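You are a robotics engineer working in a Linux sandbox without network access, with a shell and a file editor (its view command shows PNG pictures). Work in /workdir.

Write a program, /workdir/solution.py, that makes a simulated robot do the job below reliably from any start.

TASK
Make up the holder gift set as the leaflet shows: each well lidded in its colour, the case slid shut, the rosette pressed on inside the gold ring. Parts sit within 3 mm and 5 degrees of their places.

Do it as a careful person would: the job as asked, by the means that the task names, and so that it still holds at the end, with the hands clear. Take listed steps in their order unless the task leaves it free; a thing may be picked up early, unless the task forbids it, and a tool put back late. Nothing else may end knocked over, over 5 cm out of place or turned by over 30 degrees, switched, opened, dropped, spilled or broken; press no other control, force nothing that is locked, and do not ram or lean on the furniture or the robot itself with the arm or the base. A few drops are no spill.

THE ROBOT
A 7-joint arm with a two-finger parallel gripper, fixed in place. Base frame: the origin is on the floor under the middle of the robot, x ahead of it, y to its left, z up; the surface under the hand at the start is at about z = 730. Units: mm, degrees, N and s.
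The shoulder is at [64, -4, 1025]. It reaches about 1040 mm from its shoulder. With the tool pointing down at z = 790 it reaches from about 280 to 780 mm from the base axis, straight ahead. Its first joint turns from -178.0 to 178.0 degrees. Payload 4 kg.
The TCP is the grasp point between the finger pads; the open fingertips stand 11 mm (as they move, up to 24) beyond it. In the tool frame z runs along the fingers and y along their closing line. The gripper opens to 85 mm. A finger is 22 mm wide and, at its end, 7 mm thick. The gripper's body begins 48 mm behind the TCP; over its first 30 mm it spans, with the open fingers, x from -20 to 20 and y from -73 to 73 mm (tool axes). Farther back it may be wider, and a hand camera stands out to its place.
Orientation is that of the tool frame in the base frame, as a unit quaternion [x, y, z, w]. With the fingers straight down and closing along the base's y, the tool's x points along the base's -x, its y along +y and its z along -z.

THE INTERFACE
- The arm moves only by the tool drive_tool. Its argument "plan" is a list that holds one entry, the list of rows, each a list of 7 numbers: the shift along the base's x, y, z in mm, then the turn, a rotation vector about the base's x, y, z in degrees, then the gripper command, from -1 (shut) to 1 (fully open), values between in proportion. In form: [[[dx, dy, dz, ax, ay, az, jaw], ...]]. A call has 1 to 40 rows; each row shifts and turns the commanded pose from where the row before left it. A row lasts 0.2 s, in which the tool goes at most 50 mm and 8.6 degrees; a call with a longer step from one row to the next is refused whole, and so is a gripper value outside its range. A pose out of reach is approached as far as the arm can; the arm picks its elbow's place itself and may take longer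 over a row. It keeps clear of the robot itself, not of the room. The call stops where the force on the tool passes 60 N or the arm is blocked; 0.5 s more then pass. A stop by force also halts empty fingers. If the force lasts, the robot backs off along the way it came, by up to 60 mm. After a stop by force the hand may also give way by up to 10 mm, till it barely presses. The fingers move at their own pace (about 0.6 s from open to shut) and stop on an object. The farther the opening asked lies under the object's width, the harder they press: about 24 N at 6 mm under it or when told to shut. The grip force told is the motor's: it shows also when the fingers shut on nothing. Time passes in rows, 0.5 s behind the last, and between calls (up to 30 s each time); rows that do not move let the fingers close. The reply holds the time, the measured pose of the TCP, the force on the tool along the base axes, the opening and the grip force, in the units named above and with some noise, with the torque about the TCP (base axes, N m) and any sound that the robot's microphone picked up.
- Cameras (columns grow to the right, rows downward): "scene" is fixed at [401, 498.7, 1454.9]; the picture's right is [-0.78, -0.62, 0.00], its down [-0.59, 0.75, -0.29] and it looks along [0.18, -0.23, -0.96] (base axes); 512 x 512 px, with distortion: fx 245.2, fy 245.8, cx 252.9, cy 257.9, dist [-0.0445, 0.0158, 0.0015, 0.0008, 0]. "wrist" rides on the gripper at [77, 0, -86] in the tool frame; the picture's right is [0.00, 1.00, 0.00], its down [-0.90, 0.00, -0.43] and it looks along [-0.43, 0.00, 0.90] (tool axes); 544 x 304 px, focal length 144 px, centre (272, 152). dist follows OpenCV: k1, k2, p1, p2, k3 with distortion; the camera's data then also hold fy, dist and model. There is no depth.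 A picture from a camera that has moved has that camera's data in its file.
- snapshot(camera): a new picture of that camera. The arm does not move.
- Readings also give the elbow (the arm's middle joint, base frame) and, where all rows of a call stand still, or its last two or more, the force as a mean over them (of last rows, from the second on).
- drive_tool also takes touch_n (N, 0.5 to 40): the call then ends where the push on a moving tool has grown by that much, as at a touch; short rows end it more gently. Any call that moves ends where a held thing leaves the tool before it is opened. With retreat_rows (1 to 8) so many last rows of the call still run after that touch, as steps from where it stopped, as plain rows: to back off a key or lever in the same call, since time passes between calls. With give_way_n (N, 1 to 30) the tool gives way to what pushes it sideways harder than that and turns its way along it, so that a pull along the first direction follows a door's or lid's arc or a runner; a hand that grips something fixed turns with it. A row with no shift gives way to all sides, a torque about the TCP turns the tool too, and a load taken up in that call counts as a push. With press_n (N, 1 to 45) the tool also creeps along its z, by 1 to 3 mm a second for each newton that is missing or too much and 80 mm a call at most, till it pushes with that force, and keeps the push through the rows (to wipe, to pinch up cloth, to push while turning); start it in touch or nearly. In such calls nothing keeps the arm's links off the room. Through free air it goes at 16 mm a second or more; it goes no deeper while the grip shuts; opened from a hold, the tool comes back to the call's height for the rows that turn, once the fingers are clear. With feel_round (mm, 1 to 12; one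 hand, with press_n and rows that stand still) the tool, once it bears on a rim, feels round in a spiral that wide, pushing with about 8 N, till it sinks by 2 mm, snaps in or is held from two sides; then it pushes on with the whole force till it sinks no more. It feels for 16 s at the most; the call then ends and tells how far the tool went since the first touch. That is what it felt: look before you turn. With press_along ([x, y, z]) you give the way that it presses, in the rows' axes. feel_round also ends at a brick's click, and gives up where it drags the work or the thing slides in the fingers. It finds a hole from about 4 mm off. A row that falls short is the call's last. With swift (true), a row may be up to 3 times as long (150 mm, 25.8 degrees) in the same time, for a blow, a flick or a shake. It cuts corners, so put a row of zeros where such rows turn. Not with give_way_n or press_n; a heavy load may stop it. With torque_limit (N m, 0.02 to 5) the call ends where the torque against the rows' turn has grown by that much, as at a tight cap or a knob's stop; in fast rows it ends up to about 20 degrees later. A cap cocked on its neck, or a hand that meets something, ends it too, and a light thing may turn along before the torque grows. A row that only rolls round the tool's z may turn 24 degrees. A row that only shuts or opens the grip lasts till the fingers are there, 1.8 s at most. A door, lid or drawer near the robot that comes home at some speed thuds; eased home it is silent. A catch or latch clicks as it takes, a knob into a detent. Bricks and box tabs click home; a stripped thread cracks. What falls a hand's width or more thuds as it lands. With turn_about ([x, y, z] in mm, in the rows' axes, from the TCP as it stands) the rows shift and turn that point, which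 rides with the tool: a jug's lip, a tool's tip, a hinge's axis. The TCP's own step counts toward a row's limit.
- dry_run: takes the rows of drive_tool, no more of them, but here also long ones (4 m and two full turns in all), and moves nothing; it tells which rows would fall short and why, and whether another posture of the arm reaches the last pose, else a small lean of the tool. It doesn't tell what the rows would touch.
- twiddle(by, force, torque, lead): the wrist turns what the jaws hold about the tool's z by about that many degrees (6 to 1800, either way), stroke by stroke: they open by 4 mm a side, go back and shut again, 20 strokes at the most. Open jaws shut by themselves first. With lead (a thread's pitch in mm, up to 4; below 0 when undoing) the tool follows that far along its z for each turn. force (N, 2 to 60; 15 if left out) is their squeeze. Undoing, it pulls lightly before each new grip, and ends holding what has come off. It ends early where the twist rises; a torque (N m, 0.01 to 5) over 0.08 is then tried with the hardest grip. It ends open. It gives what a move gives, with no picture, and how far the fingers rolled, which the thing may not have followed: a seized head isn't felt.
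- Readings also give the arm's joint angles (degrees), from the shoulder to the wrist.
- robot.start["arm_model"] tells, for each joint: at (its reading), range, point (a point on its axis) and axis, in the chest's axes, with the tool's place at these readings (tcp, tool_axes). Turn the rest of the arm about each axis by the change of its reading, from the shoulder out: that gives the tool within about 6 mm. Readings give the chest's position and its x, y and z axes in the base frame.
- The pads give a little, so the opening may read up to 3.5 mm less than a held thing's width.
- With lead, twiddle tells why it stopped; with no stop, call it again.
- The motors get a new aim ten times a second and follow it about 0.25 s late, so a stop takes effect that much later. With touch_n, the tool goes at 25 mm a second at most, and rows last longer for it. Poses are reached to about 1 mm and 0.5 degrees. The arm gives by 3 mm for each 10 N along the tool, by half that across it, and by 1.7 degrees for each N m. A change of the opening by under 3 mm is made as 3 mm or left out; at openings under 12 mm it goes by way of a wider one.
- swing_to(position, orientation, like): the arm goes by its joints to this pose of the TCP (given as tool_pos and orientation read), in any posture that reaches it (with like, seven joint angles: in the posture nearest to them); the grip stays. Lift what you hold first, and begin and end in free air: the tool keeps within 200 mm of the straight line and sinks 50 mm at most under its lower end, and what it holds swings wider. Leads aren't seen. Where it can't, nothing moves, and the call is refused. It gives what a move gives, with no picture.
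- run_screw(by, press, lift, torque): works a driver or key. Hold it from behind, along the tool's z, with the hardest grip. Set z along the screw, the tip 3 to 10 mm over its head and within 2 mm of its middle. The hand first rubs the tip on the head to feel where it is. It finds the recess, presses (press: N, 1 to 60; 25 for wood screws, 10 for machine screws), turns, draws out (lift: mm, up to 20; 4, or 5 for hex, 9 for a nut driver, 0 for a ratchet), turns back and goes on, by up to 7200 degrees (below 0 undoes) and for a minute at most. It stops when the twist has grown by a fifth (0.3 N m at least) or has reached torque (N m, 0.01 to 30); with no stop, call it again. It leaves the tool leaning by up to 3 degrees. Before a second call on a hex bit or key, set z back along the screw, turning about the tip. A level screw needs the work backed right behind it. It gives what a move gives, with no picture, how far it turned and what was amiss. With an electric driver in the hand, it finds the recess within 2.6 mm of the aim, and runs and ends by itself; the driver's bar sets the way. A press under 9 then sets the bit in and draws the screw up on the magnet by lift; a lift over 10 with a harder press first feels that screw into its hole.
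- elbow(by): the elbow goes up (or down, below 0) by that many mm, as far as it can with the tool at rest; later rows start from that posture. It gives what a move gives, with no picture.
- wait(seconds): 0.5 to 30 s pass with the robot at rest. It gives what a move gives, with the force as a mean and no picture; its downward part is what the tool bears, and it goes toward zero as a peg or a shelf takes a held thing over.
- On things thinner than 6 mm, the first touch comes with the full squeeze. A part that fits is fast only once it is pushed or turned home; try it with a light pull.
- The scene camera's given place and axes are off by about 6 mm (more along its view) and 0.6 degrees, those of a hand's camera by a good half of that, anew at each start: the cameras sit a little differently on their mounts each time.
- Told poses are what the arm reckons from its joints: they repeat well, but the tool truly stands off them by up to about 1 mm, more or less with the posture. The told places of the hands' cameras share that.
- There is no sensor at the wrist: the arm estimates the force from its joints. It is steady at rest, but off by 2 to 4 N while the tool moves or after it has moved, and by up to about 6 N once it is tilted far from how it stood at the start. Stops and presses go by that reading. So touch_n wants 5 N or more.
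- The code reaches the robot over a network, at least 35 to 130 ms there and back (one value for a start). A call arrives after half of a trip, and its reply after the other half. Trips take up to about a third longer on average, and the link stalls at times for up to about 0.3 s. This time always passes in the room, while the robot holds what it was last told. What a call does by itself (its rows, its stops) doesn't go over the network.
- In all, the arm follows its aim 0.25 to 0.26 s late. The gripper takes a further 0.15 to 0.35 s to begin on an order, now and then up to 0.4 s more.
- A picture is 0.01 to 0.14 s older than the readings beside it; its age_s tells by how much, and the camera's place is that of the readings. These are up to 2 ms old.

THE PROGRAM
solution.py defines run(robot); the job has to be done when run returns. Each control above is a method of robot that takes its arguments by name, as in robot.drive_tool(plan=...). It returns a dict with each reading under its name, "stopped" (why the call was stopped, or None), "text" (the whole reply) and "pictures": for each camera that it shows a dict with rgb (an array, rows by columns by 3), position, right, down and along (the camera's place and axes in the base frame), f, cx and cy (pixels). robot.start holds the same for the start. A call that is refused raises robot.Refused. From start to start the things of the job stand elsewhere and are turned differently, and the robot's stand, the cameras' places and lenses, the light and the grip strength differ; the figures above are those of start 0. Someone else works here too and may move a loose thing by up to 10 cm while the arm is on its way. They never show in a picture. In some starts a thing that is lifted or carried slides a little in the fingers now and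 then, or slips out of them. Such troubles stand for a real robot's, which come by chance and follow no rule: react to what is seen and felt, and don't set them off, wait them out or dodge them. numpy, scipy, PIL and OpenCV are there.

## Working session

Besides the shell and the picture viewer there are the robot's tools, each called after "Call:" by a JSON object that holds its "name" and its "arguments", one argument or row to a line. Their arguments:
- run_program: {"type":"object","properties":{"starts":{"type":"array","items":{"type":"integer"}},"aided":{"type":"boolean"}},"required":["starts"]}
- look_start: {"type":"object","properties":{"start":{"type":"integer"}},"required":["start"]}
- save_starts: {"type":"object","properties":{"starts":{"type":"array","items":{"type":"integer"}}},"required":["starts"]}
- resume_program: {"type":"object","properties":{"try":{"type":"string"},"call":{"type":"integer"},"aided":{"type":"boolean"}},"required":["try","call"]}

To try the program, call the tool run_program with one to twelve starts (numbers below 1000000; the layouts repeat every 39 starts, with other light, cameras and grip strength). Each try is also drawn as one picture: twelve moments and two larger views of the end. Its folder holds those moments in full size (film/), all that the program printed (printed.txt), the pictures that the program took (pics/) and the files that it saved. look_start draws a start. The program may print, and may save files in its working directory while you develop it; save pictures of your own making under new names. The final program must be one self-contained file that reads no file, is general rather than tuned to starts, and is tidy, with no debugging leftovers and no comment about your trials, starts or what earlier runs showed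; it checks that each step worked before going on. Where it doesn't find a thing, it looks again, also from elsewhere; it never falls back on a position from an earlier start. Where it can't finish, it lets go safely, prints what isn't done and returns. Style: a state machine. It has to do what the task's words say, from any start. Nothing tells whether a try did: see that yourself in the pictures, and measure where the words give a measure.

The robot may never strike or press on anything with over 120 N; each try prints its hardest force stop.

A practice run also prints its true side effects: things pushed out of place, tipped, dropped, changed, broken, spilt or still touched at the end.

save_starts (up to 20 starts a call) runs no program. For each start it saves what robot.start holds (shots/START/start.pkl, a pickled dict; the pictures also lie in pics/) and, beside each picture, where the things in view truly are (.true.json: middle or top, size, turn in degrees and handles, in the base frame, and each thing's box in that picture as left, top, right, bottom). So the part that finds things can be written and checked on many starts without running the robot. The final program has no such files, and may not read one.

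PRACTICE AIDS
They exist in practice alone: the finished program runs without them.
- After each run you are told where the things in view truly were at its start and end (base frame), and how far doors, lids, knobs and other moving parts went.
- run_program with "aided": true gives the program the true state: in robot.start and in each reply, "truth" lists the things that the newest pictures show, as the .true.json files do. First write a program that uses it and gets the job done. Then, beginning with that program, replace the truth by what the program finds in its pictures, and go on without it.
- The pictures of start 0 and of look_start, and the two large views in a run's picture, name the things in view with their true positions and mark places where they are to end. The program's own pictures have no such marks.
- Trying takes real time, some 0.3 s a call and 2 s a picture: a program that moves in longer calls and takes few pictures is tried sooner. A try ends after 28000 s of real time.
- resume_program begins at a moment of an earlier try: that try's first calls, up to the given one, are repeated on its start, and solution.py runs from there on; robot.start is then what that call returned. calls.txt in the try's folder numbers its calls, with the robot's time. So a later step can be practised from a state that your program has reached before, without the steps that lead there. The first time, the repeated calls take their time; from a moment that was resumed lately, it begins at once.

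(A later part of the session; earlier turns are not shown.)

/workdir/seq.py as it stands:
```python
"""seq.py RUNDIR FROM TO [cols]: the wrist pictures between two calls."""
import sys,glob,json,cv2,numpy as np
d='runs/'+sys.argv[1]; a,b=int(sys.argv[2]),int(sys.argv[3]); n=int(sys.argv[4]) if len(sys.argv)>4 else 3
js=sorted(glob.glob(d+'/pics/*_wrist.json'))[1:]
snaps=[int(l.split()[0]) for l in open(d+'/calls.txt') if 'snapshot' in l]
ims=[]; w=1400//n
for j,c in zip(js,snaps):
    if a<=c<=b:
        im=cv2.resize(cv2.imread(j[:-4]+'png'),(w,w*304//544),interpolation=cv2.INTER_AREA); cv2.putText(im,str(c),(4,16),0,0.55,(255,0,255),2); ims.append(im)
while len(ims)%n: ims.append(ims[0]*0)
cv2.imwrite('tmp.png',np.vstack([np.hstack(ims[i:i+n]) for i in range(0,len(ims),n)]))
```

View /workdir/ends.png

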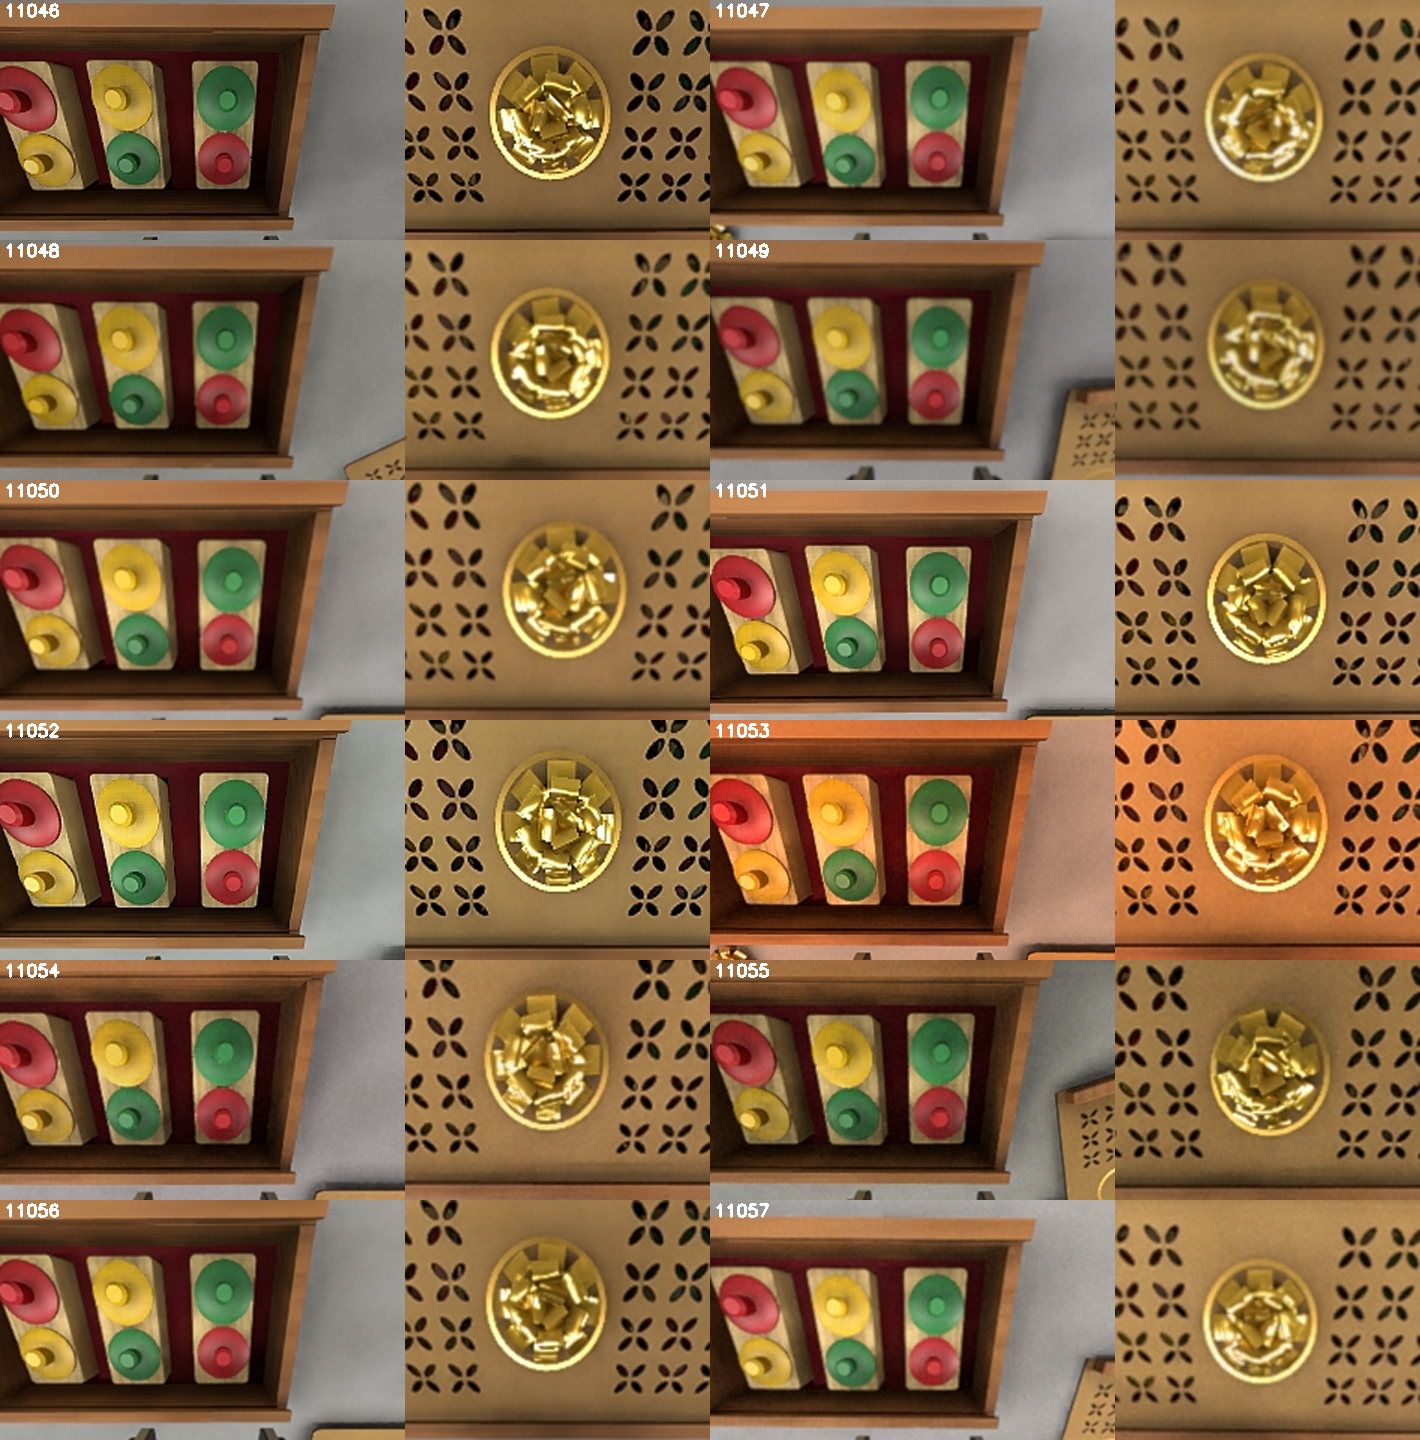

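Call:
{"name": "run_program", "arguments": {
  "starts": [11058,11059,11060,11062,11063,11064,11065,11066,11067,11068,11069,11070]
}}

```text
start 11058: the program ran to its end; ended at 582 s after 325 calls; force stops 0; side effects: none; picture: runs/132_start11058/film.png
truly, at the start (base frame, mm): waxed holder block middle [202.0, 366.0, 746.0], turned 115.0 degrees; waxed holder block middle [280.0, 281.0, 746.0], turned 72.0 degrees; waxed holder block middle [399.0, 204.0, 746.0], turned 51.0 degrees; knobbed lid middle [389.0, 83.0, 743.0], turned 112.0 degrees; knobbed lid middle [667.0, 99.0, 743.0], turned 12.0 degrees; knobbed lid middle [500.0, 0.0, 743.0], turned -53.0 degrees; knobbed lid middle [422.0, 387.0, 743.0], turned -120.0 degrees; knobbed lid middle [498.0, 128.0, 743.0], turned 116.0 degrees; knobbed lid middle [549.0, 77.0, 743.0], turned -39.0 degrees; sliding fretwork lid middle [700.0, -155.0, 751.0], turned -35.0 degrees; stick-on rosette middle [348.0, 419.0, 740.0], turned 14.0 degrees; presentation case middle [561.0, 250.0, 766.0], turned -45.0 degrees; leaflet middle [727.0, 436.0, 863.0], turned -53.0 degrees
truly, at the end (base frame, mm): waxed holder block middle [609.0, 200.0, 752.0], turned 45.0 degrees; waxed holder block middle [510.0, 298.0, 752.0], turned 45.0 degrees; knobbed lid middle [526.0, 314.0, 775.0], turned 127.0 degrees; knobbed lid middle [495.0, 283.0, 775.0], turned 25.0 degrees; knobbed lid middle [624.0, 215.0, 775.0], turned 115.0 degrees; knobbed lid middle [594.0, 184.0, 775.0], turned -24.0 degrees; sliding fretwork lid middle [563.0, 247.0, 802.0], turned -45.0 degrees; stick-on rosette middle [561.0, 250.0, 806.0], turned -170.0 degrees; presentation case middle [560.0, 250.0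, 766.0], turned -45.0 degrees; leaflet middle [727.0, 436.0, 863.0], turned -53.0 degrees

start 11059: the program ran to its end; ended at 506 s after 296 calls; force stops 0; side effects: none; picture: runs/132_start11059/film.png
truly, at the start (base frame, mm): waxed holder block middle [254.0, 423.0, 746.0], turned 34.0 degrees; waxed holder block middle [388.0, 518.0, 746.0], turned 99.0 degrees; waxed holder block middle [321.0, 345.0, 746.0], turned 50.0 degrees; knobbed lid middle [368.0, 228.0, 743.0], turned 130.0 degrees; knobbed lid middle [500.0, 216.0, 743.0], turned 111.0 degrees; knobbed lid middle [522.0, 128.0, 743.0], turned -79.0 degrees; knobbed lid middle [478.0, 295.0, 743.0], turned 147.0 degrees; knobbed lid middle [715.0, 202.0, 743.0], turned -2.0 degrees; knobbed lid middle [442.0, 173.0, 743.0], turned -28.0 degrees; sliding fretwork lid middle [756.0, -10.0, 748.0], turned 150.0 degrees; stick-on rosette middle [201.0, 521.0, 740.0], turned 164.0 degrees; presentation case middle [561.0, 391.0, 766.0], turned -45.0 degrees; wooden collar middle [136.0, 590.0, 754.0], turned -49.0 degrees
truly, at the end (base frame, mm): waxed holder block middle [512.0, 441.0, 752.0], turned 45.0 degrees; waxed holder block middle [611.0, 342.0, 752.0], turned 45.0 degrees; waxed holder block middle [560.0, 393.0, 752.0], turned 45.0 degrees; knobbed lid middle [596.0, 327.0, 775.0], turned 130.0 degrees; knobbed lid middle [627.0, 357.0, 775.0], turned -64.0 degrees; knobbed lid middle [496.0, 426.0, 775.0], turned 162.0 degrees; knobbed lid middle [527.0, 457.0, 775.0], turned -13.0 degrees; sliding fretwork lid middle [563.0, 389.0, 802.0], turned -45.0 degrees; stick-on rosette middle [561.0, 393.0, 806.0], turned -3.0 degrees; presentation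 case middle [560.0, 392.0, 766.0], turned -45.0 degrees; leaflet middle [847.0, 437.0, 863.0], turned -53.0 degrees

start 11060: the program ran to its end; ended at 538 s after 313 calls; force stops 0; side effects: none; picture: runs/132_start11060/film.png
truly, at the start (base frame, mm): waxed holder block middle [448.0, 540.0, 746.0], turned -129.0 degrees; waxed holder block middle [338.0, 424.0, 746.0], turned 81.0 degrees; waxed holder block middle [399.0, 345.0, 746.0], turned 42.0 degrees; knobbed lid middle [337.0, 283.0, 743.0], turned -45.0 degrees; knobbed lid middle [528.0, 132.0, 743.0], turned -41.0 degrees; knobbed lid middle [583.0, 191.0, 743.0], turned -111.0 degrees; knobbed lid middle [278.0, 488.0, 743.0], turned -124.0 degrees; knobbed lid middle [478.0, 258.0, 743.0], turned 167.0 degrees; knobbed lid middle [744.0, 224.0, 743.0], turned -127.0 degrees; sliding fretwork lid middle [666.0, 4.0, 752.0], turned -45.0 degrees; stick-on rosette middle [396.0, 618.0, 740.0], turned 33.0 degrees; presentation case middle [561.0, 391.0, 766.0], turned -45.0 degrees; wooden collar middle [136.0, 590.0, 754.0], turned -49.0 degrees; narrow ribbon reel middle [95.0, 631.0, 763.0], turned 130.0 degrees
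truly, at the end (base frame, mm): waxed holder block middle [610.0, 343.0, 752.0], turned -135.0 degrees; waxed holder block middle [511.0, 441.0, 752.0], turned 45.0 degrees; knobbed lid middle [527.0, 456.0, 775.0], turned -45.0 degrees; knobbed lid middle [496.0, 425.0, 774.0], turned -11.0 degrees; knobbed lid middle [626.0, 357.0, 775.0], turned 168.0 degrees; knobbed lid middle [595.0, 326.0, 775.0], turned -112.0 degrees; sliding fretwork lid middle [563.0, 389.0, 802.0], turned -45.0 degrees; stick-on rosette middle [559.0, 391.0, 806.0], turned -135.0 degrees; presentation case middle [560.0, 392.0, 766.0], turned -45.0 degrees; leaflet middle [815.0, 457.0, 863.0], turned -32.0 degrees

start 11062: the program ran to its end; ended at 563 s after 318 calls; force stops 0; side effects: none; picture: runs/132_start11062/film.png
truly, at the start (base frame, mm): waxed holder block middle [296.0, 473.0, 746.0], turned -151.0 degrees; waxed holder block middle [347.0, 384.0, 746.0], turned 30.0 degrees; waxed holder block middle [374.0, 300.0, 746.0], turned 49.0 degrees; knobbed lid middle [406.0, 181.0, 743.0], turned -149.0 degrees; knobbed lid middle [538.0, 21.0, 743.0], turned -150.0 degrees; knobbed lid middle [631.0, -75.0, 743.0], turned 128.0 degrees; knobbed lid middle [461.0, 270.0, 743.0], turned -60.0 degrees; knobbed lid middle [504.0, 200.0, 743.0], turned -23.0 degrees; knobbed lid middle [473.0, 90.0, 743.0], turned 178.0 degrees; sliding fretwork lid middle [750.0, 18.0, 747.0], turned 109.0 degrees; stick-on rosette middle [281.0, 240.0, 740.0], turned 37.0 degrees
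truly, at the end (base frame, mm): waxed holder block middle [610.0, 271.0, 752.0], turned -135.0 degrees; waxed holder block middle [510.0, 369.0, 752.0], turned 45.0 degrees; knobbed lid middle [526.0, 384.0, 775.0], turned -134.0 degrees; knobbed lid middle [496.0, 354.0, 775.0], turned -44.0 degrees; knobbed lid middle [625.0, 286.0, 775.0], turned -23.0 degrees; knobbed lid middle [595.0, 255.0, 775.0], turned -165.0 degrees; sliding fretwork lid middle [564.0, 319.0, 802.0], turned -45.0 degrees; stick-on rosette middle [560.0, 321.0, 806.0], turned 7.0 degrees; presentation case middle [560.0, 321.0, 766.0], turned -45.0 degrees; leaflet middle [685.0, 560.0, 863.0], turned -35.0 degrees

start 11063: the program ran to its end; ended at 578 s after 318 calls; force stops 0; side effects: none; picture: runs/132_start11063/film.png
truly, at the start (base frame, mm): waxed holder block middle [460.0, 591.0, 746.0], turned 90.0 degrees; waxed holder block middle [298.0, 287.0, 746.0], turned 48.0 degrees; waxed holder block middle [397.0, 235.0, 746.0], turned 116.0 degrees; knobbed lid middle [355.0, 171.0, 743.0], turned 42.0 degrees; knobbed lid middle [553.0, 126.0, 743.0], turned -37.0 degrees; knobbed lid middle [481.0, 102.0, 743.0], turned -73.0 degrees; knobbed lid middle [258.0, 408.0, 743.0], turned 24.0 degrees; knobbed lid middle [716.0, 180.0, 743.0], turned 64.0 degrees; knobbed lid middle [524.0, 216.0, 743.0], turned -45.0 degrees; sliding fretwork lid middle [648.0, -3.0, 752.0], turned -45.0 degrees; stick-on rosette middle [406.0, 425.0, 740.0], turned -26.0 degrees
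truly, at the end (base frame, mm): waxed holder block middle [611.0, 272.0, 752.0], turned 45.0 degrees; waxed holder block middle [512.0, 371.0, 752.0], turned 45.0 degrees; knobbed lid middle [528.0, 387.0, 775.0], turned 57.0 degrees; knobbed lid middle [496.0, 355.0, 775.0], turned 9.0 degrees; knobbed lid middle [626.0, 288.0, 774.0], turned 79.0 degrees; knobbed lid middle [597.0, 258.0, 775.0], turned -59.0 degrees; sliding fretwork lid middle [564.0, 318.0, 802.0], turned -45.0 degrees; stick-on rosette middle [561.0, 321.0, 806.0], turned 140.0 degrees; presentation case middle [561.0, 322.0, 766.0], turned -45.0 degrees; leaflet middle [766.0, 423.0, 863.0], turned -40.0 degrees

start 11064: the program ran to its end; ended at 629 s after 333 calls; force stops 0; side effects: none; picture: runs/132_start11064/film.png
truly, at the start (base frame, mm): waxed holder block middle [260.0, 552.0, 746.0], turned -12.0 degrees; waxed holder block middle [328.0, 368.0, 746.0], turned -152.0 degrees; waxed holder block middle [193.0, 486.0, 746.0], turned 139.0 degrees; knobbed lid middle [508.0, 120.0, 743.0], turned 103.0 degrees; knobbed lid middle [499.0, 228.0, 743.0], turned 19.0 degrees; knobbed lid middle [486.0, 550.0, 743.0], turned -119.0 degrees; knobbed lid middle [446.0, 180.0, 743.0], turned -42.0 degrees; knobbed lid middle [443.0, 274.0, 743.0], turned 169.0 degrees; knobbed lid middle [647.0, 192.0, 743.0], turned -13.0 degrees; sliding fretwork lid middle [743.0, 44.0, 750.0], turned 132.0 degrees; stick-on rosette middle [475.0, 679.0, 740.0], turned 81.0 degrees; presentation case middle [561.0, 391.0, 766.0], turned -45.0 degrees; wooden collar middle [136.0, 590.0, 754.0], turned -49.0 degrees
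truly, at the end (base frame, mm): waxed holder block middle [561.0, 391.0, 752.0], turned 45.0 degrees; waxed holder block middle [610.0, 342.0, 752.0], turned -135.0 degrees; waxed holder block middle [510.0, 439.0, 752.0], turned 45.0 degrees; knobbed lid middle [595.0, 326.0, 775.0], turned 111.0 degrees; knobbed lid middle [495.0, 424.0, 775.0], turned -27.0 degrees; knobbed lid middle [626.0, 356.0, 775.0], turned 171.0 degrees; knobbed lid middle [526.0, 455.0, 775.0], turned 17.0 degrees; sliding fretwork lid middle [562.0, 388.0, 802.0], turned -45.0 degrees; stick-on rosette middle [561.0, 390.0, 806.0], turned -80.0 degrees; presentation case middle [559.0, 391.0, 766.0], turned -45.0 degrees; leaflet middle [729.0, 547.0, 863.0], turned -50.0 degrees

start 11065: the program ran to its end; ended at 611 s after 358 calls; force stops 0; side effects: none; picture: runs/132_start11065/film.png
truly, at the start (base frame, mm): waxed holder block middle [325.0, 329.0, 746.0], turned 142.0 degrees; waxed holder block middle [392.0, 440.0, 746.0], turned -4.0 degrees; waxed holder block middle [178.0, 354.0, 746.0], turned -4.0 degrees; knobbed lid middle [443.0, 169.0, 743.0], turned -31.0 degrees; knobbed lid middle [687.0, 39.0, 743.0], turned 179.0 degrees; knobbed lid middle [706.0, 148.0, 743.0], turned -48.0 degrees; knobbed lid middle [514.0, 32.0, 743.0], turned -144.0 degrees; knobbed lid middle [488.0, 116.0, 743.0], turned -64.0 degrees; knobbed lid middle [325.0, 218.0, 743.0], turned 84.0 degrees; sliding fretwork lid middle [648.0, -73.0, 752.0], turned -45.0 degrees; stick-on rosette middle [314.0, 549.0, 740.0], turned -126.0 degrees; presentation case middle [561.0, 250.0, 766.0], turned -45.0 degrees
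truly, at the end (base frame, mm): waxed holder block middle [608.0, 200.0, 752.0], turned -135.0 degrees; waxed holder block middle [510.0, 298.0, 752.0], turned 45.0 degrees; knobbed lid middle [593.0, 184.0, 775.0], turned -31.0 degrees; knobbed lid middle [495.0, 282.0, 775.0], turned -115.0 degrees; knobbed lid middle [623.0, 215.0, 775.0], turned -64.0 degrees; knobbed lid middle [526.0, 312.0, 775.0], turned 68.0 degrees; sliding fretwork lid middle [563.0, 246.0, 802.0], turned -45.0 degrees; stick-on rosette middle [559.0, 251.0, 806.0], turned 67.0 degrees; presentation case middle [559.0, 250.0, 766.0], turned -45.0 degrees; leaflet middle [810.0, 318.0, 863.0], turned -58.0 degrees

start 11066: the program ran to its end; ended at 553 s after 306 calls; force stops 0; side effects: none; picture: runs/132_start11066/film.png
truly, at the start (base frame, mm): waxed holder block middle [415.0, 599.0, 746.0], turned -40.0 degrees; waxed holder block middle [442.0, 367.0, 746.0], turned 72.0 degrees; waxed holder block middle [499.0, 254.0, 746.0], turned -41.0 degrees; knobbed lid middle [362.0, 427.0, 743.0], turned -119.0 degrees; knobbed lid middle [568.0, 292.0, 743.0], turned -164.0 degrees; knobbed lid middle [583.0, 110.0, 743.0], turned -40.0 degrees; knobbed lid middle [636.0, 49.0, 743.0], turned 174.0 degrees; knobbed lid middle [623.0, 209.0, 743.0], turned 108.0 degrees; knobbed lid middle [863.0, 264.0, 743.0], turned -61.0 degrees; sliding fretwork lid middle [863.0, 32.0, 747.0], turned 139.0 degrees; stick-on rosette middle [478.0, 499.0, 740.0], turned 19.0 degrees
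truly, at the end (base frame, mm): waxed holder block middle [716.0, 307.0, 752.0], turned -135.0 degrees; waxed holder block middle [618.0, 406.0, 752.0], turned 45.0 degrees; knobbed lid middle [634.0, 421.0, 775.0], turned -149.0 degrees; knobbed lid middle [603.0, 391.0, 775.0], turned -160.0 degrees; knobbed lid middle [731.0, 323.0, 775.0], turned 126.0 degrees; knobbed lid middle [702.0, 292.0, 775.0], turned -43.0 degrees; sliding fretwork lid middle [670.0, 353.0, 802.0], turned -45.0 degrees; stick-on rosette middle [666.0, 356.0, 806.0], turned 1.0 degrees; presentation case middle [666.0, 356.0, 766.0], turned -45.0 degrees; leaflet middle [907.0, 466.0, 863.0], turned -47.0 degrees

start 11067: the program ran to its end; ended at 540 s after 301 calls; force stops 2, the hardest at 74 N; side effects: ribbon collar r was pushed out of place; ribbon blue was pushed out of place; ribbon yellow was pushed out of place; picture: runs/132_start11067/film.png
truly, at the start (base frame, mm): waxed holder block middle [313.0, 505.0, 746.0], turned -72.0 degrees; waxed holder block middle [252.0, 385.0, 746.0], turned -19.0 degrees; waxed holder block middle [337.0, 265.0, 746.0], turned 166.0 degrees; knobbed lid middle [368.0, 172.0, 743.0], turned -41.0 degrees; knobbed lid middle [451.0, 66.0, 743.0], turned -39.0 degrees; knobbed lid middle [510.0, -5.0, 743.0], turned 93.0 degrees; knobbed lid middle [455.0, 491.0, 743.0], turned -125.0 degrees; knobbed lid middle [563.0, 64.0, 743.0], turned 31.0 degrees; knobbed lid middle [452.0, 205.0, 743.0], turned -110.0 degrees; sliding fretwork lid middle [679.0, -63.0, 748.0], turned -115.0 degrees; stick-on rosette middle [387.0, 433.0, 740.0], turned 47.0 degrees; presentation case middle [561.0, 250.0, 766.0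], turned -45.0 degrees
truly, at the end (base frame, mm): sliding fretwork lid middle [563.0, 247.0, 802.0], turned -45.0 degrees; stick-on rosette middle [31.0, 468.0, 740.0], turned 45.0 degrees; narrow ribbon reel middle [77.0, 514.0, 763.0], turned 79.0 degrees; narrow ribbon reel middle [13.0, 571.0, 763.0], turned 130.0 degrees; narrow ribbon reel middle [141.0, 479.0, 750.0], turned -66.0 degrees; stop peg middle [-57.0, 605.0, 758.0], turned -45.0 degrees; wooden collar middle [156.0, 401.0, 737.0], turned 76.0 degrees; stop peg middle [-88.0, 636.0, 758.0], turned -45.0 degrees; narrow ribbon reel middle [-122.0, 706.0, 763.0], turned 130.0 degrees
Stopped: the arm is blocked
Not done: rosette pressed on

start 11068: the program ran to its end; ended at 580 s after 329 calls; force stops 0; side effects: none; picture: runs/132_start11068/film.png
truly, at the start (base frame, mm): waxed holder block middle [265.0, 508.0, 746.0], turned -147.0 degrees; waxed holder block middle [382.0, 389.0, 746.0], turned -118.0 degrees; waxed holder block middle [441.0, 252.0, 746.0], turned -49.0 degrees; knobbed lid middle [794.0, 246.0, 743.0], turned -79.0 degrees; knobbed lid middle [499.0, 171.0, 743.0], turned -41.0 degrees; knobbed lid middle [538.0, 110.0, 743.0], turned -153.0 degrees; knobbed lid middle [307.0, 327.0, 743.0], turned 69.0 degrees; knobbed lid middle [576.0, 198.0, 743.0], turned -98.0 degrees; knobbed lid middle [622.0, 128.0, 743.0], turned -14.0 degrees; sliding fretwork lid middle [727.0, 39.0, 748.0], turned 26.0 degrees; stick-on rosette middle [457.0, 592.0, 740.0], turned -167.0 degrees; presentation case middle [596.0, 356.0, 766.0], turned -45.0 degrees; wooden collar middle [171.0, 554.0, 754.0], turned -49.0 degrees
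truly, at the end (base frame, mm): waxed holder block middle [545.0, 404.0, 752.0], turned -135.0 degrees; waxed holder block middle [646.0, 306.0, 752.0], turned 45.0 degrees; knobbed lid middle [631.0, 291.0, 775.0], turned -63.0 degrees; knobbed lid middle [662.0, 321.0, 775.0], turned -137.0 degrees; knobbed lid middle [530.0, 388.0, 775.0], turned 54.0 degrees; knobbed lid middle [560.0, 419.0, 775.0], turned 15.0 degrees; sliding fretwork lid middle [597.0, 352.0, 802.0], turned -45.0 degrees; stick-on rosette middle [594.0, 357.0, 806.0], turned 10.0 degrees; presentation case middle [595.0, 356.0, 766.0], turned -45.0 degrees; leaflet middle [776.0, 544.0, 863.0], turned -41.0 degrees

start 11069: the program ran to its end; ended at 562 s after 313 calls; force stops 0; side effects: none; picture: runs/132_start11069/film.png
truly, at the start (base frame, mm): waxed holder block middle [453.0, 304.0, 746.0], turned 129.0 degrees; waxed holder block middle [263.0, 630.0, 746.0], turned -44.0 degrees; waxed holder block middle [449.0, 617.0, 746.0], turned 87.0 degrees; knobbed lid middle [259.0, 389.0, 743.0], turned 146.0 degrees; knobbed lid middle [571.0, 209.0, 743.0], turned 84.0 degrees; knobbed lid middle [484.0, 182.0, 743.0], turned -37.0 degrees; knobbed lid middle [317.0, 313.0, 743.0], turned 114.0 degrees; knobbed lid middle [420.0, 517.0, 743.0], turned -115.0 degrees; knobbed lid middle [733.0, 296.0, 743.0], turned 128.0 degrees; sliding fretwork lid middle [713.0, 15.0, 753.0], turned 141.0 degrees; stick-on rosette middle [338.0, 545.0, 740.0], turned -26.0 degrees; presentation case middle [561.0, 391.0, 766.0], turned -45.0 degrees
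truly, at the end (base frame, mm): waxed holder block middle [511.0, 440.0, 752.0], turned -135.0 degrees; waxed holder block middle [610.0, 342.0, 752.0], turned 45.0 degrees; knobbed lid middle [527.0, 456.0, 775.0], turned 131.0 degrees; knobbed lid middle [495.0, 426.0, 775.0], turned 115.0 degrees; knobbed lid middle [624.0, 357.0, 775.0], turned -146.0 degrees; knobbed lid middle [595.0, 326.0, 775.0], turned 120.0 degrees; sliding fretwork lid middle [563.0, 387.0, 802.0], turned -45.0 degrees; stick-on rosette middle [558.0, 391.0, 806.0], turned 127.0 degrees; presentation case middle [559.0, 391.0, 766.0], turned -45.0 degrees; leaflet middle [831.0, 450.0, 863.0], turned -52.0 degrees

start 11070: the program ran to its end; ended at 636 s after 347 calls; force stops 0; side effects: none; picture: runs/132_start11070/film.png
truly, at the start (base frame, mm): waxed holder block middle [274.0, 266.0, 746.0], turned -139.0 degrees; waxed holder block middle [321.0, 473.0, 746.0], turned 33.0 degrees; waxed holder block middle [408.0, 162.0, 746.0], turned 47.0 degrees; knobbed lid middle [422.0, 49.0, 743.0], turned 139.0 degrees; knobbed lid middle [618.0, 22.0, 743.0], turned -51.0 degrees; knobbed lid middle [527.0, -4.0, 743.0], turned -39.0 degrees; knobbed lid middle [503.0, 149.0, 743.0], turned 17.0 degrees; knobbed lid middle [395.0, 343.0, 743.0], turned -146.0 degrees; knobbed lid middle [526.0, 79.0, 743.0], turned 41.0 degrees; sliding fretwork lid middle [713.0, -131.0, 752.0], turned -31.0 degrees; stick-on rosette middle [512.0, 394.0, 740.0], turned -111.0 degrees; presentation case middle [596.0, 214.0, 766.0], turned -45.0 degrees; wooden collar middle [171.0, 413.0, 754.0], turned -49.0 degrees
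truly, at the end (base frame, mm): waxed holder block middle [545.0, 263.0, 752.0], turned -135.0 degrees; waxed holder block middle [644.0, 164.0, 752.0], turned 45.0 degrees; knobbed lid middle [629.0, 149.0, 775.0], turned 154.0 degrees; knobbed lid middle [530.0, 247.0, 774.0], turned 33.0 degrees; knobbed lid middle [659.0, 180.0, 775.0], turned -176.0 degrees; knobbed lid middle [561.0, 278.0, 774.0], turned 56.0 degrees; sliding fretwork lid middle [598.0, 211.0, 802.0], turned -45.0 degrees; stick-on rosette middle [595.0, 213.0, 806.0], turned -124.0 degrees; presentation case middle [595.0, 214.0, 766.0], turned -45.0 degrees; leaflet middle [732.0, 438.0, 863.0], turned -57.0 degrees
```

```bash
cd /workdir && sed -n 18,34p runs/131_start11055/calls.txt | cut -c1-220; ls runs/131_start11055/pics | head -8; cut -c1-400 runs/131_start11055/pics/$(ls runs/131_start11055/pics | grep json | sed -n 12p)
```

```text
18 49.3 s drive_tool
19 49.4 s snapshot
20 50.7 s drive_tool
21 53.1 s drive_tool
22 55.1 s drive_tool
23 56.9 s drive_tool
24 57.0 s snapshot
25 60.2 s drive_tool
26 60.3 s snapshot
27 61.3 s drive_tool
28 62.1 s drive_tool
29 65.6 s drive_tool
30 67.3 s drive_tool
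31 69.1 s drive_tool
32 70.7 s drive_tool
33 70.8 s snapshot
34 72.8 s drive_tool
000_scene.json
000_scene.png
000_wrist.json
000_wrist.png
004_wrist.json
004_wrist.png
006_wrist.json
006_wrist.png
{"position": [443.5, 612.3, 885.1], "right": [0.9675, -0.2529, 0.0012], "down": [-0.2291, -0.8743, 0.428], "along": [-0.1072, -0.4143, -0.9038], "f": 143.6, "cx": 272.0, "cy": 152.0, "age_s": 0.033}
```

```bash
cd /workdir; tail -42 runs/132_start11067/calls.txt | tr '\n' ';'; python3 seq.py 132_start11067 250 301 2; sed -n '/def herd/,/def bite/p' src/h_job.py
```

```text
260 451.8 s snapshot;261 455.9 s drive_tool;262 458.3 s drive_tool;263 464.1 s drive_tool;264 464.9 s drive_tool;265 466.6 s drive_tool;266 470.8 s drive_tool;267 470.8 s snapshot;268 472.9 s drive_tool;269 474.3 s drive_tool;270 475.4 s drive_tool;271 476.2 s drive_tool;272 476.9 s drive_tool;273 478.6 s drive_tool;274 480.4 s drive_tool;275 482.3 s drive_tool;276 482.4 s snapshot;277 486.5 s drive_tool;278 488.9 s drive_tool;279 494.9 s drive_tool;280 495.7 s drive_tool;281 497.4 s drive_tool;282 501.6 s drive_tool;283 501.6 s snapshot;284 503.9 s drive_tool;285 506.0 s drive_tool;286 507.7 s drive_tool;287 509.7 s drive_tool;288 509.7 s snapshot;289 513.8 s drive_tool;290 516.2 s drive_tool;291 522.2 s drive_tool;292 523.0 s drive_tool;293 524.7 s drive_tool;294 528.9 s drive_tool;295 528.9 s snapshot;296 531.6 s drive_tool;297 533.3 s drive_tool;298 534.6 s drive_tool;299 536.3 s drive_tool;300 537.4 s drive_tool;301 539.6 s drive_tool;    def herd(self):
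        """Push the rosette one stretch nearer to the table's edge, or go on to take it there."""
        arm, bench = self.arm, self.bench
        arm.set_jaws(60)
        view = self.look_at(self.target.pose.p, 190)
        if self.sight_target(view) > 30:
            return self.choose
        along, inset, _ = bench.edge.inverse()(self.target.pose.p)
        if inset < 130:
            edge = refine(Thing(EDGE, bench.edge @ Pose(X * along)), [view], (0, 5, 0, 0, 0, 1), (5, 4, 3, 2), self.target.solids)
            note("  edge", edge.score, *describe(bench.edge @ Pose(X * along), bench.edge @ Pose(X * along), edge.pose))  # DEV
            bench.edge = edge.pose if edge.score > 0.5 else bench.edge
            along, inset, _ = bench.edge.inverse()(self.target.pose.p)
        note("  inset", inset)  # DEV
        if inset < INSET + 3:
            self.target.pose = bench.edge @ flat(along, inset + 2, 0)       # the outer pad is to touch first
            self.hold = self.plan(self.target)[1]
            if self.hold:
                return self.pinch
        stuck = self.pushed_from is not None and gap(self.pushed_from, self.target.pose.p) < 2
        self.pushed_from = self.target.pose.p
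        hands = plan_herding(self.target, bench, bench.solids(self.target), stuck)
        if hands is None:
            raise GiveUp("the rosette can't be brought to the table's edge")
        self.shove(*hands)
        return self.choose

    def shove(self, start, end):
        """Push the target along with the parted fingertips.  False if something was in the way."""
        arm = self.arm
        way = (end.p - start.p) / gap(end.p, start.p)
        note("  push", self.bench.frame.R.T @ (end.p - start.p), "tip", 180 - start.tilt)  # DEV
        arm.set_jaws(FORK)
        self.travel(within_reach(start.shifted(Z * 32)), start.p[2] + 75)
        through = arm.move(start, step=5, touch_n=5)
        if through:
            through = arm.shift(end.p - arm.aim.p, min(6, gap(end.p, start.p) / 6), touch_n=PUSH_FORCE)
            note("  pushed", self.bench.frame.R.T @ (arm.pose.p - end.p), self.bench.frame.R.T @ arm.force)  # DEV
            self.target.pose = flat(*(arm.pose(Z * fingertip(FORK)) + way * FORK_LEAD)[:2], self.target.pose.p[2])
            arm.shift(way * -5)
        self.rise(30)
        return through

    def bite(self):
```

View /workdir/tmp.png

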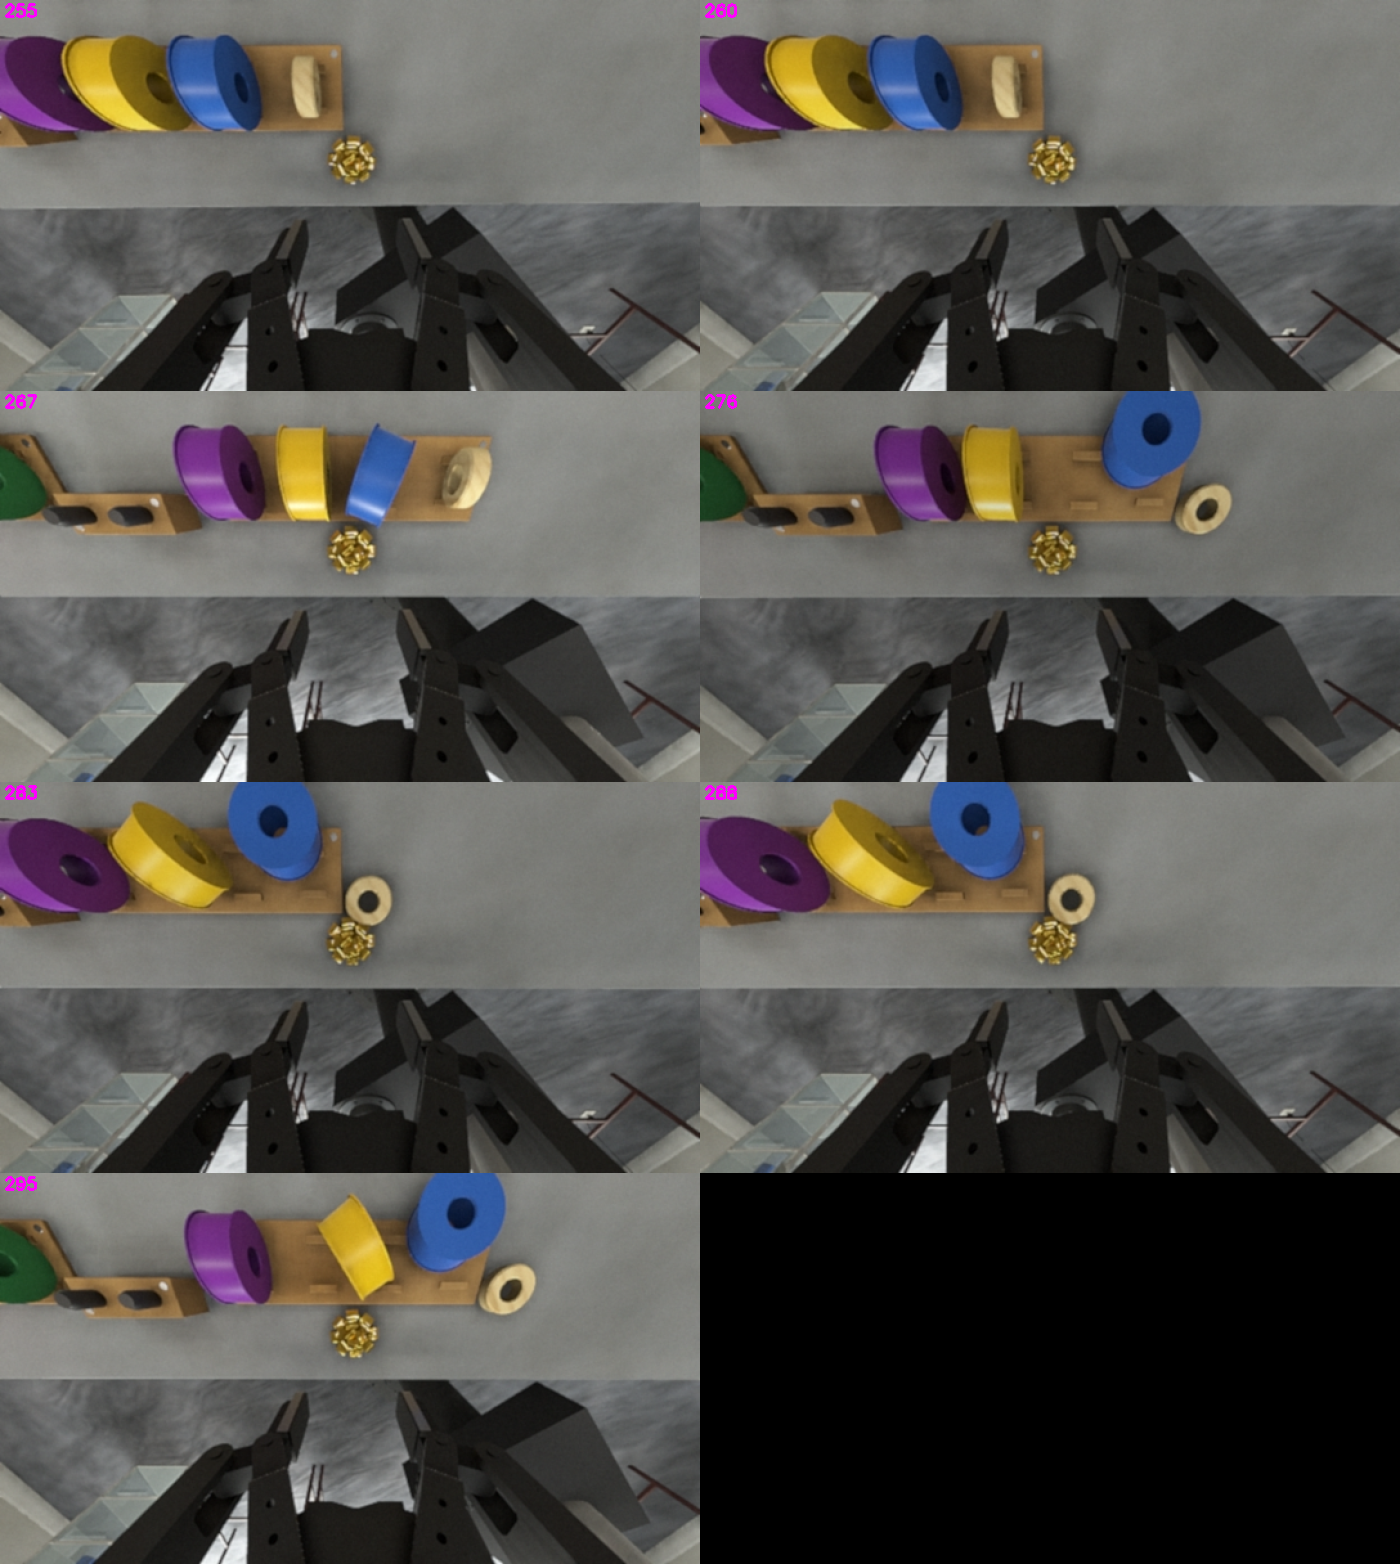

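```bash
cd /workdir && python3 seq.py 132_start11067 205 254 3; sed -n '/^def fork/,/^def plan_sweep/p' src/g_plan.py | head -120; grep -n "^def " src/g_plan.py | tr '\n' ' '
```

```text
20:def make_handles(): 44:def make_web_handle(): 58:def leans(hold): 64:def hand_points(opening, spacing): 68:def strain(hand): 76:def crowding(hand, opening, solids, spacing=14): 84:def cheapest(options, extra): 94:def plan_put(kind, hold, goals, solids): 100:def access(hand, handle, solids): 105:def plan_take(thing, solids, onward=lambda hold: 0.0, handle=None): 115:def plan_rest(part, hold, later_holds, bench, solids): 130:def pinches(kind): 148:def plan_tipping(kind, hold, handle): 159:def plan_rescue(thing, solids, tried): 183:def plan_laying(part, hold, handle, bench, solids): 204:def plan_shove(start, end, solids, run_up=16, backs=(0, 180), pitches=range(-45, 46, 5)): 218:def plan_sweep(start, end, solids): 230:def plan_haul(thing, bench, solids, blocked): 258:def plan_herding(rosette, bench, solids, stuck): 292:def camera_over(spot, yaw, pitch=0.0): 
```

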